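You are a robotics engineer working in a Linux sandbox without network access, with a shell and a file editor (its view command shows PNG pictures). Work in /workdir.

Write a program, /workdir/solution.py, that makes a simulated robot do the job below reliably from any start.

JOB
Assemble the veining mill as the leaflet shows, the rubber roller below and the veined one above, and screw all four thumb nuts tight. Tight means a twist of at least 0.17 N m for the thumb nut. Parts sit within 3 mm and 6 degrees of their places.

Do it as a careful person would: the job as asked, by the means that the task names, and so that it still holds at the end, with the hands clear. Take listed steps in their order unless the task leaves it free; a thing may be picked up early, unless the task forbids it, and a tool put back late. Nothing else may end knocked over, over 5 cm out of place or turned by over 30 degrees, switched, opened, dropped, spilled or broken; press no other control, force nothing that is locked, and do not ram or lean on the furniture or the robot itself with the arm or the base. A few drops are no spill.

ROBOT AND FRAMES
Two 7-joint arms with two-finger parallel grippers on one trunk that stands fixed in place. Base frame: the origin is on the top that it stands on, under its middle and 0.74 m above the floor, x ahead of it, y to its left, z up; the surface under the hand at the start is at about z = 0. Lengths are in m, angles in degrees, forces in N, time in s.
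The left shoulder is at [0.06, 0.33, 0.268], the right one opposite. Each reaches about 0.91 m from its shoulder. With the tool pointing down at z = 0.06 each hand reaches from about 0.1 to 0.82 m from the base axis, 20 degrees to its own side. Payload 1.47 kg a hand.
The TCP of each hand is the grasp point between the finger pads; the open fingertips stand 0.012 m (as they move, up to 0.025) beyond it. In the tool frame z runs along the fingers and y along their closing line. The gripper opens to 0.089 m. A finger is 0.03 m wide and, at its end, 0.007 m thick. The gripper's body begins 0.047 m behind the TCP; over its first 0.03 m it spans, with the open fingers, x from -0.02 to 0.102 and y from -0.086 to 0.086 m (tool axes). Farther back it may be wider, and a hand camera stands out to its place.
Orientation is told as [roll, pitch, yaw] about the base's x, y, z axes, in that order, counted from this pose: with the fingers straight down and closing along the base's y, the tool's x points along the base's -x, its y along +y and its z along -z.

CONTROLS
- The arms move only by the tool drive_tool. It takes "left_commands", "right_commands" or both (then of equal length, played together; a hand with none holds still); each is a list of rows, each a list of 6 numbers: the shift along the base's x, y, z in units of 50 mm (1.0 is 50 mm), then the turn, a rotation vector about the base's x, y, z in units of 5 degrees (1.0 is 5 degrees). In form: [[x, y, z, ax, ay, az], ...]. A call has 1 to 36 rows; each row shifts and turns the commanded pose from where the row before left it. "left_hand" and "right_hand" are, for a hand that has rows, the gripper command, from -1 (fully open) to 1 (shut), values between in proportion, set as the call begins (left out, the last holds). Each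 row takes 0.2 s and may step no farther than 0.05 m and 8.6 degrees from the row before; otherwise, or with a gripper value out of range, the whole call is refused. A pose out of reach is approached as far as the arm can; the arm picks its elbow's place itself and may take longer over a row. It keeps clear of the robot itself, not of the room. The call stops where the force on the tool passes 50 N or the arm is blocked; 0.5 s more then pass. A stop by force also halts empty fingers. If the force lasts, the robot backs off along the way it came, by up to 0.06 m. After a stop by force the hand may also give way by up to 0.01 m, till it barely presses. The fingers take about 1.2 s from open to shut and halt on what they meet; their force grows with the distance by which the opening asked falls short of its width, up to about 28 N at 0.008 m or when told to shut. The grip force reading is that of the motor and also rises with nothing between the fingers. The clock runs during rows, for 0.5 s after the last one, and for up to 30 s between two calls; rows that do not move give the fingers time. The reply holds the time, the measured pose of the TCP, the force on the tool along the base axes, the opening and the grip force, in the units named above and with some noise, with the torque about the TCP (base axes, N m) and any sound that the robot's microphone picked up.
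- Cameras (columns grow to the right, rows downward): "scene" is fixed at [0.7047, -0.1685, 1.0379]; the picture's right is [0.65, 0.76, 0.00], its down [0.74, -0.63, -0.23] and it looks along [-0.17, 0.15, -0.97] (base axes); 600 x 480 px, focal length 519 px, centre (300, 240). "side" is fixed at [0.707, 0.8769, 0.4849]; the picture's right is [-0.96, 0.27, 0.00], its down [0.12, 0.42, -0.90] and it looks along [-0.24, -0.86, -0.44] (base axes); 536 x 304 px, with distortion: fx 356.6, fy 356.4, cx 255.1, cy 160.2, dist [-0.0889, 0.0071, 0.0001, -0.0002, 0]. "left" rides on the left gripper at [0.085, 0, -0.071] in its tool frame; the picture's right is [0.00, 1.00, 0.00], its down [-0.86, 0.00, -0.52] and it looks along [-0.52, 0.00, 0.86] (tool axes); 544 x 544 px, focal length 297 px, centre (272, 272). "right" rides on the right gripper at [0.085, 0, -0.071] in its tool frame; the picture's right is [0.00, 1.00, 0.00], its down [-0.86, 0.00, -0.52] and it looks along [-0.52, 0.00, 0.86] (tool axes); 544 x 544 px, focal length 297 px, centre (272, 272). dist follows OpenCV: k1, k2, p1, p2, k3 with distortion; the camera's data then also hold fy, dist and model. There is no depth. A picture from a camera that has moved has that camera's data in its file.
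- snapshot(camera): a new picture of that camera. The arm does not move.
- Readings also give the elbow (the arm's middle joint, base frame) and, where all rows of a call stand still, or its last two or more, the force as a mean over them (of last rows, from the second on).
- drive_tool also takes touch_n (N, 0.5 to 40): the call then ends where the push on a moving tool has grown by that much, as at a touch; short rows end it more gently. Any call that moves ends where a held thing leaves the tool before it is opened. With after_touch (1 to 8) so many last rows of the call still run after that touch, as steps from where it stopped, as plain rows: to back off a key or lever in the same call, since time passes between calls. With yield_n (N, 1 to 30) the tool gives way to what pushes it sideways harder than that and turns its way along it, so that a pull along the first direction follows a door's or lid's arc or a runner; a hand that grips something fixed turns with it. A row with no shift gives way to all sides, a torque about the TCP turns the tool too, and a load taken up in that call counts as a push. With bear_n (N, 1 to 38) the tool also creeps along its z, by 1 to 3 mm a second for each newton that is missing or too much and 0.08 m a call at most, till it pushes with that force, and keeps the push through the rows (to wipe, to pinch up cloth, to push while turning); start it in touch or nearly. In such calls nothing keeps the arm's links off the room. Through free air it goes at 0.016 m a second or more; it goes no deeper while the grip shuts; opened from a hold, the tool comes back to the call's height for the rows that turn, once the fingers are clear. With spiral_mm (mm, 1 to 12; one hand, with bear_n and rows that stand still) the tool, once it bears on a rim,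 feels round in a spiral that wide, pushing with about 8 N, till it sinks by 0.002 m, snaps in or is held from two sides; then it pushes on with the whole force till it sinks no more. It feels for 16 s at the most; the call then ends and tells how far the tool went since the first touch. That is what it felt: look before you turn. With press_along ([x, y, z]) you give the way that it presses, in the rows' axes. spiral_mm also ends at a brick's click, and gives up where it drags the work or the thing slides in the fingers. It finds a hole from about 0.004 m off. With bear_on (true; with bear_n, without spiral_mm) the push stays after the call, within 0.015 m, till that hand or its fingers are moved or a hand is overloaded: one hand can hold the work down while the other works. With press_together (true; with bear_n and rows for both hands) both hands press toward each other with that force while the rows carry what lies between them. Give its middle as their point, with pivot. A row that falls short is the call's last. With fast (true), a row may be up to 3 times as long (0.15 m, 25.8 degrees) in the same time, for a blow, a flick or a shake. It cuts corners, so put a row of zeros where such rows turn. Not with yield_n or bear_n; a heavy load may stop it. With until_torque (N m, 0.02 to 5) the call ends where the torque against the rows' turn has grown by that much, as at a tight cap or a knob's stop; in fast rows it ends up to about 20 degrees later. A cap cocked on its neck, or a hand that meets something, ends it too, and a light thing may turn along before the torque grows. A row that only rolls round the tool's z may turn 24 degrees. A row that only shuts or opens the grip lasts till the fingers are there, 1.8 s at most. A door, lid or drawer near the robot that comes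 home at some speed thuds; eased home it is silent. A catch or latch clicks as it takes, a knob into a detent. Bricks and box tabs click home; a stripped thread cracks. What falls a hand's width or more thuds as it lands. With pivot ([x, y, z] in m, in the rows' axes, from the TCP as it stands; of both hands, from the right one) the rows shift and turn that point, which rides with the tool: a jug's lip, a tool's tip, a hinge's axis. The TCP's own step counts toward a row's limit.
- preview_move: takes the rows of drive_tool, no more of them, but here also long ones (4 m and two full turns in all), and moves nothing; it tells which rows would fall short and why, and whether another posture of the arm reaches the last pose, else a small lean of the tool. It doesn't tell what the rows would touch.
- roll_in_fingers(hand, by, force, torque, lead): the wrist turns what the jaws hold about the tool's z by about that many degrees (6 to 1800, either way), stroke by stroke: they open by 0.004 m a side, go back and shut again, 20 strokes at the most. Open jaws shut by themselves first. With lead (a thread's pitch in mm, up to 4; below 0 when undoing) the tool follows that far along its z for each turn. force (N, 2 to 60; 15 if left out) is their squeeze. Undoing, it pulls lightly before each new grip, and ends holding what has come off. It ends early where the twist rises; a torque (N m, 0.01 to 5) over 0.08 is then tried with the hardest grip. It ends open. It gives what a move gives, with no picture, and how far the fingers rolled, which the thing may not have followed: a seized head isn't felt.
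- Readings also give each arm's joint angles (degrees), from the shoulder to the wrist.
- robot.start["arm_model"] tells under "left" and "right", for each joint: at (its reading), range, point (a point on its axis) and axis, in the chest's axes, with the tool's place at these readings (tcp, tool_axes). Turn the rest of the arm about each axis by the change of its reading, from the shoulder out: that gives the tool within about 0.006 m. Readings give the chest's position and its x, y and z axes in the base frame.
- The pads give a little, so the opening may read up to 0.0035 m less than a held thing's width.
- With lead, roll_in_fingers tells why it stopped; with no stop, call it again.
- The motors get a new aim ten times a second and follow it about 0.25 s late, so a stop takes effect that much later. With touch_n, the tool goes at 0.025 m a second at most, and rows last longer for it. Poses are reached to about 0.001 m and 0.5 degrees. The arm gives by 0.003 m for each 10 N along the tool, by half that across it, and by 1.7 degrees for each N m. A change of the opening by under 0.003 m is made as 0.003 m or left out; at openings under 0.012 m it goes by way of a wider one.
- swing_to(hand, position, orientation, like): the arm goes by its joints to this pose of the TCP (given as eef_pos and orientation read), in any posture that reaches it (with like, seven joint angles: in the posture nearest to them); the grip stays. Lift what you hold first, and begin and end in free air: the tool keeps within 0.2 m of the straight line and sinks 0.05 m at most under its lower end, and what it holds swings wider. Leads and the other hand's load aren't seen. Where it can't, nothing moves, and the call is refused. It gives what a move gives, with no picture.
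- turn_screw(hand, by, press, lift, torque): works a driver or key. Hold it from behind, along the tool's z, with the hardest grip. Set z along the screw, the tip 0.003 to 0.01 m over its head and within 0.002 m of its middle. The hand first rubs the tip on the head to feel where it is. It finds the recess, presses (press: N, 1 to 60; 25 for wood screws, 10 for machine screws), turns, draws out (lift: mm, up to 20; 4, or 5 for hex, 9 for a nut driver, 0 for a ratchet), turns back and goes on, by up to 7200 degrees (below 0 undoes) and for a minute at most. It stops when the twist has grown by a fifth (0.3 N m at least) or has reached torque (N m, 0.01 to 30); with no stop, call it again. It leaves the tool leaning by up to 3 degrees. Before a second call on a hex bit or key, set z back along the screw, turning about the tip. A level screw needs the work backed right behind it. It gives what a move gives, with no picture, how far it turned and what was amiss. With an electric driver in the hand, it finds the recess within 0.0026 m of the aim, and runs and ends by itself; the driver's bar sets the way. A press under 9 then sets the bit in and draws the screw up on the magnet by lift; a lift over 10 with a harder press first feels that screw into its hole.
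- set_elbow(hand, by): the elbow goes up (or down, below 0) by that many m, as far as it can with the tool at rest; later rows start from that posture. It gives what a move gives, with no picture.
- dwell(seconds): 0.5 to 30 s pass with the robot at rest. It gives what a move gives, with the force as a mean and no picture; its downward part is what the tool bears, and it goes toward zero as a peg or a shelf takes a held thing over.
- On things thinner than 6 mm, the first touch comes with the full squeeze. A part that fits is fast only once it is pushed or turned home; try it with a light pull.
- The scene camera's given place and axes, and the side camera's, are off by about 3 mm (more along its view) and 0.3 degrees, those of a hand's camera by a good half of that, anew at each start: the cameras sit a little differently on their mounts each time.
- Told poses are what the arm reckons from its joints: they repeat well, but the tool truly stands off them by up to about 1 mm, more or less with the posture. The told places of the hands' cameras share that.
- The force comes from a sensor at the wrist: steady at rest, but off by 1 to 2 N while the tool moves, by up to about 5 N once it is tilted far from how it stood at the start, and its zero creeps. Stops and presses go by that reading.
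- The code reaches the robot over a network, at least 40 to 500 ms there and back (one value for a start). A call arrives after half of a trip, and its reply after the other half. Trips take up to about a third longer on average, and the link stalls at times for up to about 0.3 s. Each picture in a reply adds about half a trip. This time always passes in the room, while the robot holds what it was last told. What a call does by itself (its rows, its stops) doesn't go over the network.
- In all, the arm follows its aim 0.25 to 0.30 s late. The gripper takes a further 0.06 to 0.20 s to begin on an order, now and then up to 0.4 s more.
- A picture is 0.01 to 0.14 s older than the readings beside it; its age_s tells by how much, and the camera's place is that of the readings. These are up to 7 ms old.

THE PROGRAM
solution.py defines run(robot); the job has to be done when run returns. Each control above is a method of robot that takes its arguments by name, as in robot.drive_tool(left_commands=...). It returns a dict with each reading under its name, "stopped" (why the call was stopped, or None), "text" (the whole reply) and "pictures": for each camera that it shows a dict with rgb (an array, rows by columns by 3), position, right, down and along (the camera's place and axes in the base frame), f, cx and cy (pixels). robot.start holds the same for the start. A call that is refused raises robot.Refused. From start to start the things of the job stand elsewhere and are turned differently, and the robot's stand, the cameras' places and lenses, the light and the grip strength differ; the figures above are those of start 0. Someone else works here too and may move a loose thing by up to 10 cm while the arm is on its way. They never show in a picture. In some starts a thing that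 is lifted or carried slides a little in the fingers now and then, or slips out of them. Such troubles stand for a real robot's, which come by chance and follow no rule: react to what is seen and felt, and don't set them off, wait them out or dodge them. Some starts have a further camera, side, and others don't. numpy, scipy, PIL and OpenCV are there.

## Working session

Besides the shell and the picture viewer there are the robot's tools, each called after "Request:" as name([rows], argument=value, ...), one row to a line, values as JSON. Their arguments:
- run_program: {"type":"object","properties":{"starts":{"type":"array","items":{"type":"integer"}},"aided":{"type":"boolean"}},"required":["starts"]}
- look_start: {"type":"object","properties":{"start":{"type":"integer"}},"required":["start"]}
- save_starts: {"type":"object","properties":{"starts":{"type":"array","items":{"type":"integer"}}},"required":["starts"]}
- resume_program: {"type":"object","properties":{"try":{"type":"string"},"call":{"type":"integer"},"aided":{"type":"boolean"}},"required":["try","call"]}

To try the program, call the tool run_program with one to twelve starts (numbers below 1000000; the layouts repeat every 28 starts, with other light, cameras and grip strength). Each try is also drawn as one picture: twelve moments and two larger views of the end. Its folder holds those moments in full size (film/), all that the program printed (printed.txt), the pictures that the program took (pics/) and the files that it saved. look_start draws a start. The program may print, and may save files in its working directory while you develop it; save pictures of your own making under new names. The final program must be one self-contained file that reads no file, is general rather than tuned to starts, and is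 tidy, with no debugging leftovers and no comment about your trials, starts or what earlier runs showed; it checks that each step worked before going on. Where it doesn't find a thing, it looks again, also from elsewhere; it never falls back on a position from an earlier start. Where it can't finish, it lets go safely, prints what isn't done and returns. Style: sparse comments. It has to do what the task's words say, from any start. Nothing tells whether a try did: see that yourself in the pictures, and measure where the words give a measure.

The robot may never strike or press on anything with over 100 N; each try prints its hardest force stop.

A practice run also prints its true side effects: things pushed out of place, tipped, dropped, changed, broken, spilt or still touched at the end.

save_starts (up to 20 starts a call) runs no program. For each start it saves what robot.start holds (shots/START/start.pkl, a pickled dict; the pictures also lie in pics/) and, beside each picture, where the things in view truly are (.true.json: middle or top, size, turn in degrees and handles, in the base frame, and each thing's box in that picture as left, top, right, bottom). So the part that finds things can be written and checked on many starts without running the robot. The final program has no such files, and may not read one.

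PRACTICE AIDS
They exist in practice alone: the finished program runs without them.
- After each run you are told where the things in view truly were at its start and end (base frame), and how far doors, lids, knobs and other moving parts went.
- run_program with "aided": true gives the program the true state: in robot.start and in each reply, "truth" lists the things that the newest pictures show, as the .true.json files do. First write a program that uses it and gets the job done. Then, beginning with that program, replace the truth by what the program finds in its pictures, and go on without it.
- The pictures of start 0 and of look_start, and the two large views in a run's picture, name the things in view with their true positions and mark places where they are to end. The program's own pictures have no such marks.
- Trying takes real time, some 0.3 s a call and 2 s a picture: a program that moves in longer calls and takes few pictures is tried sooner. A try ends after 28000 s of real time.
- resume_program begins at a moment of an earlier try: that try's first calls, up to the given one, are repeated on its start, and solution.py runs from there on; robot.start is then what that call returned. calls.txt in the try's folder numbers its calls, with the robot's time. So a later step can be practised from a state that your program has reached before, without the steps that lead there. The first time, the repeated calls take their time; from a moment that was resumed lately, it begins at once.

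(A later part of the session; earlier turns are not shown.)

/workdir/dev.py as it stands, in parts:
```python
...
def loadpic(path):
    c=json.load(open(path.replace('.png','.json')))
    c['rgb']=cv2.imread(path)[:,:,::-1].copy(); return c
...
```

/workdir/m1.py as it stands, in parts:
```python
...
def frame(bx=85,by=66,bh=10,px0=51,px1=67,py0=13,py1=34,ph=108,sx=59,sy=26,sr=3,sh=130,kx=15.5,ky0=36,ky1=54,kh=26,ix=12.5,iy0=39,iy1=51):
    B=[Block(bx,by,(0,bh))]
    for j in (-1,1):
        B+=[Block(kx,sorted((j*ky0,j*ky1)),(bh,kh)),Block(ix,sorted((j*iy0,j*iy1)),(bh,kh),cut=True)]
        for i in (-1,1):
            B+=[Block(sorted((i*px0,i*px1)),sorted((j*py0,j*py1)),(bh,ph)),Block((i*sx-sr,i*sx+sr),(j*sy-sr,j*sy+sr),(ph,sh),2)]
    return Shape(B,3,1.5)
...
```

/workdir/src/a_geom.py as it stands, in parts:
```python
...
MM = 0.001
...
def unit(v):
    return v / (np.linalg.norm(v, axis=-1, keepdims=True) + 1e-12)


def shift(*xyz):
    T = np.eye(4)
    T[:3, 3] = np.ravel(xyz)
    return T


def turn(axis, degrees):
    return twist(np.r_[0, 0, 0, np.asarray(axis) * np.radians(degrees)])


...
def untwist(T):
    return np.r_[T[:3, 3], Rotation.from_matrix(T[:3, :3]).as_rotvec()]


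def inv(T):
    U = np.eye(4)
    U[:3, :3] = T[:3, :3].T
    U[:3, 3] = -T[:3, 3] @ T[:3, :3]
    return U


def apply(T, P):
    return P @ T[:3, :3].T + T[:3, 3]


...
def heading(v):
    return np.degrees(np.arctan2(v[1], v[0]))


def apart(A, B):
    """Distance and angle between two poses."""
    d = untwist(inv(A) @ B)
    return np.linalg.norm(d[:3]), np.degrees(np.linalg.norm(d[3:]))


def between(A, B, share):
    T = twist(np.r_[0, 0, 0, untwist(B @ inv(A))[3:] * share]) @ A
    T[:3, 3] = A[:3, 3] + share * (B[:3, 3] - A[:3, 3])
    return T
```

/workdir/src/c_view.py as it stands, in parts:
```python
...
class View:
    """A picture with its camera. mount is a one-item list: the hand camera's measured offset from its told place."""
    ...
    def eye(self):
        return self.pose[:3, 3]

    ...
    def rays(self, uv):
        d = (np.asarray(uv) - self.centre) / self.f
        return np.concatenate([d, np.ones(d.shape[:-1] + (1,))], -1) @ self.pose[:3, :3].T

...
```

Request:
run_program(starts=[9])

```text
start 9: the program ran to its end; ended at 61 s after 40 calls; force stops 0; side effects: none; picture: runs/009_start9/film.png
truly, at the start (base frame, m): feed plate middle [0.603, 0.037, 0.036], turned -101.0 degrees; bottom bearing middle [0.439, 0.237, 0.022], turned -143.0 degrees; middle bearing middle [0.396, 0.427, 0.03], turned 36.0 degrees; top bearing middle [0.532, 0.017, 0.02], turned -172.0 degrees; spring pad middle [0.322, 0.067, 0.015], turned -110.0 degrees; yoke bar middle [0.352, 0.323, 0.014], turned -136.0 degrees; feed plate middle [0.596, -0.162, 0.036], turned -14.0 degrees; bottom bearing middle [0.527, -0.054, 0.022], turned -174.0 degrees; middle bearing middle [0.448, 0.376, 0.03], turned 9.0 degrees; top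 bearing middle [0.451, 0.322, 0.02], turned -141.0 degrees; spring pad middle [0.537, 0.171, 0.015], turned -63.0 degrees; yoke bar middle [0.598, 0.178, 0.014], turned 157.0 degrees; rubber roller middle [0.566, -0.322, 0.029], turned -129.0 degrees; veined roller middle [0.415, -0.234, 0.043], turned 90.0 degrees; thumb nut middle [0.597, 0.313, 0.017], turned -152.0 degrees; thumb nut middle [0.297, 0.383, 0.017], turned -170.0 degrees
truly, at the end (base frame, m): feed plate middle [0.603, 0.037, 0.036], turned -101.0 degrees; bottom bearing middle [0.439, 0.237, 0.022], turned -143.0 degrees; middle bearing middle [0.396, 0.427, 0.03], turned 36.0 degrees; top bearing middle [0.532, 0.017, 0.02], turned -172.0 degrees; spring pad middle [0.322, 0.067, 0.015], turned -110.0 degrees; yoke bar middle [0.352, 0.323, 0.014], turned -136.0 degrees; feed plate middle [0.596, -0.162, 0.036], turned -14.0 degrees; bottom bearing middle [0.527, -0.054, 0.022], turned -174.0 degrees; middle bearing middle [0.448, 0.376, 0.03], turned 9.0 degrees; top bearing middle [0.451, 0.322, 0.02], turned -141.0 degrees; spring pad middle [0.537, 0.171, 0.015], turned -63.0 degrees; yoke bar middle [0.598, 0.178, 0.014], turned 157.0 degrees; rubber roller middle [0.566, -0.322, 0.029], turned -129.0 degrees; veined roller middle [0.415, -0.234, 0.043], turned 90.0 degrees; thumb nut middle [0.597, 0.313, 0.017], turned -152.0 degrees; thumb nut middle [0.297, 0.383, 0.017], turned -170.0 degrees
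2 
[-100, 0, 0] (0, 0, 0) 3 3 {} err [-0.2  0.  -0.5] [0.1, -0.1, 90.1] [-0.3, 0.0, 0.3] 2.2 
[0, 100, 0] (0, 0, 0) 3 0 {} err [-0.3  0.2  0.2] [0.0, 0.0, 90.1] [-0.3, -0.2, -0.2] 1.6 
[0, -100, 0] (0, 0, 0) 3 0 {} err [-0.  -0.3  0.1] [0.1, -0.3, 90.1] [0.2, -0.3, 0.6] 1.5 
[0, 0, -10] (0, 0, 0) 2 0 {} err [-0.3 -0.3 -0.3] [0.1, -0.2, 90.1] [0.0, -0.1, 0.2] 1.4 
[0, 0, -10] (0, 0, 0) 2 0 {} err [ 0.1 -0.3  0.1] [0.1, -0.2, 90.1] [-0.3, 0.2, 0.2] 1.4 
[0, 0, -10] (0, 0, 0) 2 0 {} err [-0.  -0.3 -0.4] [0.1, -0.2, 90.1] [-0.3, 0.0, 0.3] 1.4 
[0, 0, -10] (0, 0, 0) 2 0 {} err [ 0.2 -0.6 -0.1] [0.1, -0.2, 90.1] [-0.3, -0.1, 0.6] 1.4 
[0, 0, -10] (0, 0, 0) 2 0 {'touch_n': 4} err [-0.7 -0.3  0.4] [0.1, -0.2, 90.1] [-0.4, -0.1, 0.3] 1.4 
[0, 0, -10] (0, 0, 0) 2 0 {'touch_n': 4} err [-0.3 -0.3  0.1] [0.1, -0.2, 90.1] [-0.5, -0.1, 0.5] 1.3 
[0, 0, -10] (0, 0, 0) 2 0 {'touch_n': 4} err [-0.2 -0.4 -0.2] [0.1, -0.2, 90.1] [-0.5, 0.2, 0.2] 1.4 
[0, 0, 0] (0, 0, 0.3) 1 0 {} err [-0.1 -0.4  0.1] [0.0, -0.2, 90.1] [-0.2, 0.3, 0.4] 1.2 
[0, 0, 0] (0, 0, 0.3) 1 0 {} err [-0.1 -0.4  0. ] [0.1, -0.2, 90.6] [-0.4, 0.0, 0.3] 1.2 
[0, 0, 0] (0, 0, 0.3) 1 0 {} err [-0.1 -0.4  0. ] [0.1, -0.2, 91.1] [-0.1, 0.1, 0.2] 1.1 
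[0, 0, 70] (0, 0, 0) 2 0 {} err [-0.6 -0.3  0.3] [-0.1, -0.1, 91.1] [-0.1, 0.2, 0.2] 1.4 
[0, 0, 0] (0, 0, 90) 4 0 {} err [-0.3 -0.1  0. ] [0.1, -0.2, -178.9] [-0.3, -0.4, -0.1] 1.8 
[0, 0, 0] (0, 0, -90) 4 0 {} err [-0.1 -0.1 -0.1] [0.0, -0.2, 90.6] [-0.4, -0.1, 0.3] 1.9 
[17.6, -9.3, 0.7, 131.8, -0.1, 57.5, -71.0]
[0, 0, 0] (0, 0, 0) 1 0 {'left_hand': 0.10112359550561789} err [-0.1 -0.2 -0.1] [0.0, -0.2, 90.8] [-0.3, 0.2, 0.1] 2.0 
[0, 0, 0] (0, 0, 0) 1 0 {'left_hand': 0.2808988764044943} err [-0.1 -0.2 -0.1] [0.0, -0.2, 90.7] [-0.3, -0.2, 0.2] 1.3 
0.0324
clock: 61.1
left_eef_pos: [0.4499, 0.2013, 0.1999]
left_orientation: [0.0, -0.2, 90.8]
left_ft_force: [-0.2, 0.0, 0.0]
left_mean force: [-0.4, -0.02, 0.17]
left_wrist_torque: [-0.01, -0.04, 0.0]
left_gripper_width: 0.0
left_grasp_force: 22.9
left_joint angles: [17.6, -9.3, 0.7, 131.8, -0.1, 57.5, -70.9]
left_elbow: [0.064, 0.328, 0.5658]
right_eef_pos: [0.3706, -0.1252, 0.3684]
right_orientation: [0.1, 0.0, 0.0]
right_ft_force: [0.0, 0.0, -0.1]
right_mean force: [0.05, 0.02, -0.06]
right_wrist_torque: [0.0, 0.01, 0.0]
right_gripper_width: 0.0888
right_grasp_force: 0.2
right_joint angles: [58.5, -21.6, -19.8, 113.8, -7.1, 86.6, -139.6]
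right_elbow: [0.0428, -0.3919, 0.559]
chest position: [0. 3.1000000000000014
```

```bash
cd /workdir; cat $(ls -d runs/* | tail -1)/printed.txt | cut -c1-300
```

```text
swing left [0.45 0.2  0.2 ] [0.4506, 0.1997, 0.1998] [0.1, -0.2, 90.1] None [ 18.4  -9.3   0.  131.8   0.   57.5 -71.6] [22.9, -9.1, -4.2, 131.6, -0.9, 57.6, -70.6] 2.7
[0, 0, 0] (0, 0, 0) 1 0 {} err [ 0.4 -0.2  0.1] [0.1, -0.2, 90.1] [-0.3, 0.1, 0.1] 1.2 
[0, 0, 0] (0, 0, 0) 1 0 {} err [ 0.4 -0.2  0. ] [0.1, -0.2, 90.1] [-0.1, -0.1, 0.1] 1.1 
[0, 0, 0] (0, 0, 0) 1 0 {} err [ 0.4 -0.2  0. ] [0.1, -0.2, 90.1] [0.0, 0.1, 0.2] 1.3 
[0, 0, -50] (0, 0, 0) 2 0 {} err [ 0.4 -0.1 -0.2] [0.1, -0.2, 90.1] [-0.1, 0.2, 0.3] 1.4 
[0, 0, 0] (0, 0, 0) 1 0 {} err [ 0.3 -0.1  0.1] [0.1, -0.2, 90.1] [-0.4, 0.0, 0.2] 1.1 
[0, 0, 0] (0, 0, 0) 5 0 {} err [ 0.3 -0.1  0.1] [0.1, -0.2, 90.1] [-0.4, 0.3, 0.0] 2.0 
[0.4503, 0.1999, 0.1501]
[0.3, 0, 0] (0, 0, 0) 1 0 {} err [-0.  -0.1  0.1] [0.1, -0.2, 90.1] [-0.3, 0.0, 0.1] 4.2 
[0.3, 0, 0] (0, 0, 0) 1 0 {} err [-0.3 -0.1  0.1] [0.1, -0.2, 90.1] [-0.4, 0.2, 0.1] 1.2 
[0.3, 0, 0] (0, 0, 0) 1 0 {} err [ 0.3 -0.5  0.1] [0.0, -0.2, 90.1] [-0.2, 0.1, 0.3] 1.2 
[0.3, 0, 0] (0, 0, 0) 1 0 {} err [-0.1 -0.4 -0. ] [0.1, -0.2, 90.1] [-0.1, 0.0, 0.3] 1.1 
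[-0.3, 0, 0] (0, 0, 0) 1 0 {} err [ 0.3 -0.4 -0. ] [0.1, -0.2, 90.1] [-0.1, 0.2, 0.3] 1.2 
[-0.3, 0, 0] (0, 0, 0) 1 0 {} err [ 0.5 -0.4 -0. ] [0.1, -0.2, 90.1] [0.1, 0.1, 0.3] 1.2 
[-0.3, 0, 0] (0, 0, 0) 1 0 {} err [-0.3 -0.1 -0.2] [0.1, -0.2, 90.1] [0.1, 0.2, 0.1] 1.2 
[-0.3, 0, 0] (0, 0, 0) 1 0 {} err [ 0.1 -0.1 -0.1] [0.1, -0.2, 90.1] [0.1, 0.0, 0.0] 1.2 
[0, 0.5, 0] (0, 0, 0) 1 0 {} err [ 0.1 -0.6 -0.1] [0.1, -0.2, 90.1] [0.0, -0.1, 0.1] 1.2 
[0, 0.5, 0] (0, 0, 0) 1 0 {} err [ 0.4  0.  -0.2] [0.1, -0.2, 90.1] [0.0, 0.1, -0.2] 1.2 
[0, 0.5, 0] (0, 0, 0) 1 0 {} err [ 0.3 -0.6 -0.2] [0.1, -0.2, 90.1] [-0.2, 0.3, -0.2] 1.3 
[0, 0, 50] (0, 0, 0) 2 3 {} err [ 0.2 -0.4 -0.2] [0.1, -0.2, 90.1] [-0.1, 0.1, 0.1] 1.9 
[100, 0, 0] (0, 0, 0) 3 3 {} err [-0.2 -0.3 -0.3] [0.1, -0.2, 90.0] [-0.3, -0.1, 0.0] 2.2 
[-100, 0, 0] (0, 0, 0) 3 3 {} err [-0.2  0.  -0.5] [0.1, -0.1, 90.1] [-0.3, 0.0, 0.3] 2.2 
[0, 100, 0] (0, 0, 0) 3 0 {} err [-0.3  0.2  0.2] [0.0, 0.0, 90.1] [-0.3, -0.2, -0.2] 1.6 
[0, -100, 0] (0, 0, 0) 3 0 {} err [-0.  -0.3  0.1] [0.1, -0.3, 90.1] [0.2, -0.3, 0.6] 1.5 
[0, 0, -10] (0, 0, 0) 2 0 {} err [-0.3 -0.3 -0.3] [0.1, -0.2, 90.1] [0.0, -0.1, 0.2] 1.4 
[0, 0, -10] (0, 0, 0) 2 0 {} err [ 0.1 -0.3  0.1] [0.1, -0.2, 90.1] [-0.3, 0.2, 0.2] 1.4 
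[0, 0, -10] (0, 0, 0) 2 0 {} err [-0.  -0.3 -0.4] [0.1, -0.2, 90.1] [-0.3, 0.0, 0.3] 1.4 
[0, 0, -10] (0, 0, 0) 2 0 {} err [ 0.2 -0.6 -0.1] [0.1, -0.2, 90.1] [-0.3, -0.1, 0.6] 1.4 
[0, 0, -10] (0, 0, 0) 2 0 {'touch_n': 4} err [-0.7 -0.3  0.4] [0.1, -0.2, 90.1] [-0.4, -0.1, 0.3] 1.4 
[0, 0, -10] (0, 0, 0) 2 0 {'touch_n': 4} err [-0.3 -0.3  0.1] [0.1, -0.2, 90.1] [-0.5, -0.1, 0.5] 1.3 
[0, 0, -10] (0, 0, 0) 2 0 {'touch_n': 4} err [-0.2 -0.4 -0.2] [0.1, -0.2, 90.1] [-0.5, 0.2, 0.2] 1.4 
[0, 0, 0] (0, 0, 0.3) 1 0 {} err [-0.1 -0.4  0.1] [0.0, -0.2, 90.1] [-0.2, 0.3, 0.4] 1.2 
[0, 0, 0] (0, 0, 0.3) 1 0 {} err [-0.1 -0.4  0. ] [0.1, -0.2, 90.6] [-0.4, 0.0, 0.3] 1.2 
[0, 0, 0] (0, 0, 0.3) 1 0 {} err [-0.1 -0.4  0. ] [0.1, -0.2, 91.1] [-0.1, 0.1, 0.2] 1.1 
[0, 0, 70] (0, 0, 0) 2 0 {} err [-0.6 -0.3  0.3] [-0.1, -0.1, 91.1] [-0.1, 0.2, 0.2] 1.4 
[0, 0, 0] (0, 0, 90) 4 0 {} err [-0.3 -0.1  0. ] [0.1, -0.2, -178.9] [-0.3, -0.4, -0.1] 1.8 
[0, 0, 0] (0, 0, -90) 4 0 {} err [-0.1 -0.1 -0.1] [0.0, -0.2, 90.6] [-0.4, -0.1, 0.3] 1.9 
[17.6, -9.3, 0.7, 131.8, -0.1, 57.5, -71.0]
[0, 0, 0] (0, 0, 0) 1 0 {'left_hand': 0.10112359550561789} err [-0.1 -0.2 -0.1] [0.0, -0.2, 90.8] [-0.3, 0.2, 0.1] 2.0 
[0, 0, 0] (0, 0, 0) 1 0 {'left_hand': 0.2808988764044943} err [-0.1 -0.2 -0.1] [0.0, -0.2, 90.7] [-0.3, -0.2, 0.2] 1.3 
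0.0324
clock: 61.1
left_eef_pos: [0.4499, 0.2013, 0.1999]
left_orientation: [0.0, -0.2, 90.8]
left_ft_force: [-0.2, 0.0, 0.0]
left_mean force: [-0.4, -0.02, 0.17]
left_wrist_torque: [-0.01, -0.04, 0.0]
left_gripper_width: 0.0
left_grasp_force: 22.9
left_joint angles: [17.6, -9.3, 0.7, 131.8, -0.1, 57.5, -70.9]
left_elbow: [0.064, 0.328, 0.5658]
right_eef_pos: [0.3706, -0.1252, 0.3684]
right_orientation: [0.1, 0.0, 0.0]
right_ft_force: [0.0, 0.0, -0.1]
right_mean force: [0.05, 0.02, -0.06]
right_wrist_torque: [0.0, 0.01, 0.0]
right_gripper_width: 0.0888
right_grasp_force: 0.2
right_joint angles: [58.5, -21.6, -19.8, 113.8, -7.1, 86.6, -139.6]
right_elbow: [0.0428, -0.3919, 0.559]
chest position: [0. 3.1000000000000014
```

```bash
cd /workdir; cat > t.py <<'E'
from dev import *
fs=sorted(glob.glob('runs/008_start13/pics/*right.png'))[1:]
def pt(i,u,v,off=0):
    V=View(loadpic(fs[i]),[np.eye(4)])
    uv=np.array([461-((u-600*(i%3)+.5)*380/600-.5),379-((v-600*(i//3)+.5)*380/600-.5)])
    d=V.rays(uv); P=V.eye+d*(0.1-off-V.eye[1])/d[1]
    return (round((P[0]-0.45)*1000),round((0.3-P[2])*1000))
for i,pts in ((3,[(140,1042,.015),(160,1042,.015),(131,1010,.008),(137,915,.008),(128,900,.012),(84,810,.005),(170,768,.005),(98,860,.005),(168,850,.02),(210,873,.015),(300,875,.015),(247,755,.05),(247,634,.05),(165,880,.012)]),
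 (5,[(1403,1083,.015),(1393,1048,.008),(1388,935,.012),(1316,860,.005),(1365,905,.005),(1440,865,.012),(1428,930,.012)]),
 (6,[(238,1688,.015),(254,1688,.015),(221,1650,.008),(222,1558,.008),(215,1535,.012),(135,1478,.005),(165,1420,.005),(185,1508,.005),(256,1470,.012)]),
 (8,[(1450,1678,.007),(1542,1678,.007),(1472,1640,.013),(1520,1640,.013),(1495,1658,.013),(1453,1555,.007),(1460,1500,.018),(1535,1500,.018),(1478,1490,.055),(1514,1490,.055),(1440,1468,.03),(1580,1468,.03),(1420,1250,.03),(1358,1370,.017),(1367,1292,.017),(1375,1393,0),(1718,1426,.015),(1763,1385,.015),(1670,1395,.015),(1712,1342,.015)]),
 (1,[(835,178,0),(963,178,0),(835,125,0),(715,35,0),(962,20,0),(1090,343,.015),(1108,305,.015),(788,310,.017),(792,241,.017)]),
 (0,[(195,370,.02),(400,370,.02),(220,185,0),(380,190,0),(205,160,0),(260,372,.1),(334,372,.1)])):
    print(i,[pt(i,*p) for p in pts])
E
python3 t.py
```

```text
3 [(-51, 11), (-45, 11), (-57, 3), (-59, -29), (-62, -34), (-86, -69), (-53, -87), (-78, -49), (-47, -50), (-32, -43), (1, -42), (-16, -75), (-18, -121), (-49, -41)]
5 [(-30, 23), (-35, 14), (-39, -22), (-71, -49), (-50, -32), (-21, -46), (-25, -23)]
6 [(-18, 24), (-13, 24), (-25, 15), (-27, -14), (-29, -22), (-62, -42), (-53, -65), (-42, -31), (-15, -44)]
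8 [(-16, 23), (15, 23), (-8, 11), (8, 11), (-1, 16), (-16, -15), (-13, -33), (13, -33), (-5, -33), (5, -33), (-19, -43), (28, -43), (-31, -128), (-54, -82), (-54, -117), (-52, -78), (84, -60), (104, -77), (67, -73), (87, -95)]
1 [(-36, -155), (37, -155), (-37, -187), (-114, -246), (40, -257), (95, -67), (106, -85), (-54, -83), (-54, -117)]
0 [(-49, -56), (49, -56), (-44, -151), (47, -148), (-54, -165), (-12, -67), (11, -67)]
```

```bash
cd /workdir; cat > src/e_arm.py <<'E'

# ---------------------------------------------------------------- arms

OPEN = 0.089
DOWN = turn(Y, 180)
CAMERA = shift(0.085, 0, -0.071) @ turn(Y, -31.25) @ turn(Z, 90)


def tool_pose(position, yaw, lean=0.0):
    return shift(position) @ turn(Z, yaw) @ turn(Y, lean) @ DOWN


def tip_reach(width):
    """How far the fingertips stand beyond the TCP; the fingers swing on links."""
    return 0.025 - 0.0507 + np.sqrt(0.0507 ** 2 - (width / 2 - 0.0105) ** 2)


def finger_boxes(width):
    """Pad, backing and knuckle of both fingers, as (low corner, high corner) in the tool frame."""
    base = np.array([0, width / 2, tip_reach(width)])
    parts = np.array([[(-15, 0, -39), (15, 6.5, 0)], [(-8, 6, -40), (8, 13, -8)], [(-13, 1, -55), (13, 18, -39)]]) * MM + base
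    return np.concatenate([parts, np.sort(parts * (1, -1, 1), axis=1)])


class Arm:
    def __init__(self, robot, name, latest):
        self.robot, self.name, self.latest = robot, name, latest
        self.model = {k: np.array(v, float) for k, v in robot.start["arm_model"][name].items()}
        self.chest = np.array(robot.start["chest position"])
        self.shoulder = self.chest + self.model["point"][0]
        self.mount = [np.eye(4)]
        self.aim = self.pose

    def read(self, what):
        return np.array(self.latest[f"{self.name}_{what}"], float)

    @property
    def pose(self):
        T = shift(self.read("eef_pos"))
        T[:3, :3] = Rotation.from_euler("xyz", self.read("orientation"), degrees=True).as_matrix()
        return T @ DOWN

    @property
    def width(self):
        return float(self.read("gripper_width"))

    def chain(self, joints):
        """The joints' points and axes and the tool's pose at these joint angles."""
        m, T, points, axes = self.model, shift(self.chest), [], []
        for point, axis, change in zip(m["point"], unit(m["axis"]), joints - m["at"]):
            points.append(apply(T, point))
            axes.append(T[:3, :3] @ axis)
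            step = turn(axis, change)
            step[:3, 3] = point - step[:3, :3] @ point
            T = T @ step
        tool = shift(m["tcp"])
        tool[:3, :3] = m["tool_axes"].T
        return np.array(points), np.array(axes), T @ tool

    def posture(self, T, twists=(0, 14, -14)):
        """Joint angles for a tool pose with the elbow upright, or None where it is out of reach."""
        wrist = T[:3, 3] - 0.2 * T[:3, 2]
        free = [0, 1, 3, 4, 5, 6]
        for arm_twist in twists:
            q = np.array([np.sign(self.model["axis"][0, 2]) * heading(wrist - self.shoulder), 10, arm_twist, 110, 0, 60, 0])
            _, axes, now = self.chain(q)
            q[6] = np.degrees(untwist(T @ inv(now))[3:] @ axes[6])
            for _ in range(25):
                points, axes, now = self.chain(q)
                miss = np.r_[T[:3, 3] - now[:3, 3], 0.3 * untwist(T @ inv(now))[3:]]
                if np.linalg.norm(miss) < 3e-4:
                    break
                J = np.vstack([np.cross(axes, now[:3, 3] - points).T, 0.3 * axes.T])[:, free]
                step = np.linalg.solve(J.T @ J + 1e-4 * np.eye(6), J.T @ miss)
                q[free] += np.degrees(step * min(1, 0.4 / np.abs(step).max()))
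            else:
                return None
            q[6] = (q[6] + 180) % 360 - 180
            if (q > self.model["range"][:, 0] + 4).all() and (q < self.model["range"][:, 1] - 4).all() and q[3] > 25:
                return q
        return None

    def call(self, control, **arguments):
        self.latest.clear()
        self.latest.update(getattr(self.robot, control)(**arguments))
        return self.latest

    def drive(self, path, width=None, still=0, **options):
        """Plays the poses as rows; returns why it stopped early, or None."""
        rows, before = [], self.aim
        for T in list(path) + [path[-1] if len(path) else self.aim] * still:
            rows.append(np.r_[(T[:3, 3] - before[:3, 3]) / 0.05, np.degrees(untwist(T @ inv(before))[3:]) / 5].tolist())
            before = T
        if width is not None:
            options[f"{self.name}_hand"] = float(np.clip(1 - 2 * width / OPEN, -1, 1))
        for k in range(0, len(rows), 36):
            stopped = self.call("drive_tool", **{f"{self.name}_commands": rows[k:k + 36]}, **options)["stopped"]
            if stopped:
                break
        self.aim = self.pose if stopped or "bear_n" in options else before
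        return stopped

    def go(self, *targets, pace=0.04, **options):
        """Straight moves from the commanded pose through the targets."""
        path, before = [], self.aim
        for T in targets:
            length, degrees = apart(before, T)
            n = max(1, int(np.ceil(max(length / pace, degrees / 7.5) - 1e-6)))
            path += [between(before, T, (k + 1) / n) for k in range(n)]
            before = T
        return self.drive(path, **options)

    def grip(self, width):
        return self.drive([], width, still=1)

    def swing(self, T, joints):
        orientation = Rotation.from_matrix((T @ inv(DOWN))[:3, :3]).as_euler("xyz", degrees=True)
        stopped = self.call("swing_to", hand=self.name, position=T[:3, 3].tolist(), orientation=orientation.tolist(),
                            like=joints.tolist())["stopped"]
        self.aim = self.pose if stopped else T
        return stopped

    def look(self):
        picture = self.call("snapshot", camera=self.name)["pictures"][self.name]
        T = self.pose
        screens = [(T, lo - 1.5 * MM, hi + 1.5 * MM) for lo, hi in finger_boxes(self.width)]
        screens.append((T, np.array([-0.02, -0.09, -0.15]), np.array([0.03, 0.09, -0.042])))
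        view = View(picture, self.mount, screens)
        view.tool, view.width = T, self.width
        return view

E
cat > exp.py <<'E'
import pickle
def run(robot):
    latest=dict(robot.start); L,R=Arm(robot,'left',latest),Arm(robot,'right',latest); rec=[]; log=open('log.txt','w')
    truth=list(robot.start['truth'])
    def snap(a,tag):
        a.look(); p=dict(latest['pictures'][a.name]); p['rgb']=cv2.imencode('.png',p['rgb'])[1]
        rec.append(dict(hand=a.name,tag=tag,pic=p,tool=a.pose,width=a.width,truth=latest.get('truth'),clock=latest['clock']))
        for t in latest.get('truth') or []:
            if not any(o['name']==t['name'] and np.allclose(o['centre'],t['centre'],atol=0.02) for o in truth): truth.append(t)
    def sw(a,T):
        q=a.posture(T)
        if q is None: print('no ik',T[:3,3],file=log); return False
        try: s=a.swing(T,q)
        except robot.Refused as e: print('refused',e,file=log); return False
        print(a.name,T[:3,3].round(3),q.round(0),a.read('joint angles'),s,latest['clock'],file=log); return True
    def cam(p,yaw,lean):
        T=tool_pose(np.zeros(3),yaw,lean); return shift(np.array(p)-(T@CAMERA)[:3,3])@T
    F=np.array([0.425,0.02,0.0])
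    sw(R,tool_pose([0.38,-0.3,0.3],180))
    def close(a,ts):
        for t in ts:
            c=np.array(t['centre']); z=0.17 if np.linalg.norm(c[:2]-F[:2])<0.2 else 0.1+0.03*(t['size'][0]>0.05)
            if a.aim[2,3]<0.17: a.go(shift(0,0,0.17-a.aim[2,3])@a.aim)
            ys=(90,180,270) if a is L else (270,180,90)
            if abs((a.read('joint angles')[6]))>1 and a.read('joint angles')[6]>0: ys=ys[::-1]
            if not sw(a,tool_pose([c[0],c[1],0.2],ys[0])): continue
            a.go(tool_pose([c[0],c[1],z],ys[0])); snap(a,('close',t['name'],t['centre']))
            for y0,y1 in zip(ys,ys[1:]):
                a.drive([tool_pose([c[0],c[1],z],y) for y in np.linspace(y0,y1,6)[1:]]); snap(a,('close',t['name'],t['centre']))
    rng=np.random.default_rng(int(robot.start['left_eef_pos'][0]*1e4))
    def choose(side):
        ts=[t for t in truth if (t['centre'][1]>-0.03)==side]
        odd=[t for t in ts if (t['tilt']>8 or 'roller' in t['name'])]; rest=[t for t in ts if t not in odd]
        return odd+[rest[i] for i in rng.permutation(len(rest))[:3 if side else 1]]
    for x,y in ((0.43,0.40),(0.61,0.40),(0.61,0.24),(0.43,0.24),(0.43,0.08),(0.61,0.08)):
        sw(L,cam([x,y,0.30],180,8)); snap(L,('survey',))
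    for yaw in (90,180,270):
        sw(L,tool_pose(F+[0,0,0.2],yaw)); snap(L,('frame',))
    close(L,choose(True)); L.go(shift(0,0,0.1)@L.aim); sw(L,tool_pose([0.38,0.4,0.3],180))
    for x,y in ((0.43,-0.33),(0.61,-0.33),(0.61,-0.2),(0.43,-0.2),(0.43,-0.06),(0.61,-0.06)):
        sw(R,cam([x,y,0.30],180,8)); snap(R,('survey',))
    for yaw in (90,180,270):
        sw(R,tool_pose(F+[0,0,0.2],yaw)); snap(R,('frame',))
    close(R,choose(False))
    pickle.dump(dict(rec=rec,truth=truth),open('rec.pkl','wb'))
E
cat src/a_geom.py src/b_shape.py src/c_view.py src/e_arm.py exp.py > solution.py; python3 - <<'E'
exec(open('/workdir/dev.py').read())
s=pickle.load(open('/workdir/shots/9/start.pkl','rb'))
class R: start=s
a=Arm(R,'left',s); v=View(s['pictures']['left'],[np.eye(4)]); print(untwist(inv(a.pose@CAMERA)@v.told))
t=time.time(); print(a.posture(tool_pose([0.5,0.4,0.2],180,8)),a.posture(tool_pose([0.5,0.33,0.2],0,0)),time.time()-t)
print((tool_pose([0,0,0],180,8)@CAMERA))
E
```

```text
[ 0.0007 -0.0007  0.0009  0.0009 -0.001  -0.0016]
[ -9.5648  -8.1179   0.     132.8683   1.8072  47.3699 -10.6965] None 0.009717226028442383
[[-0.     -0.9188 -0.3947  0.0743]
 [-1.      0.      0.     -0.    ]
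 [-0.      0.3947 -0.9188  0.0821]
 [ 0.      0.      0.      1.    ]]
```

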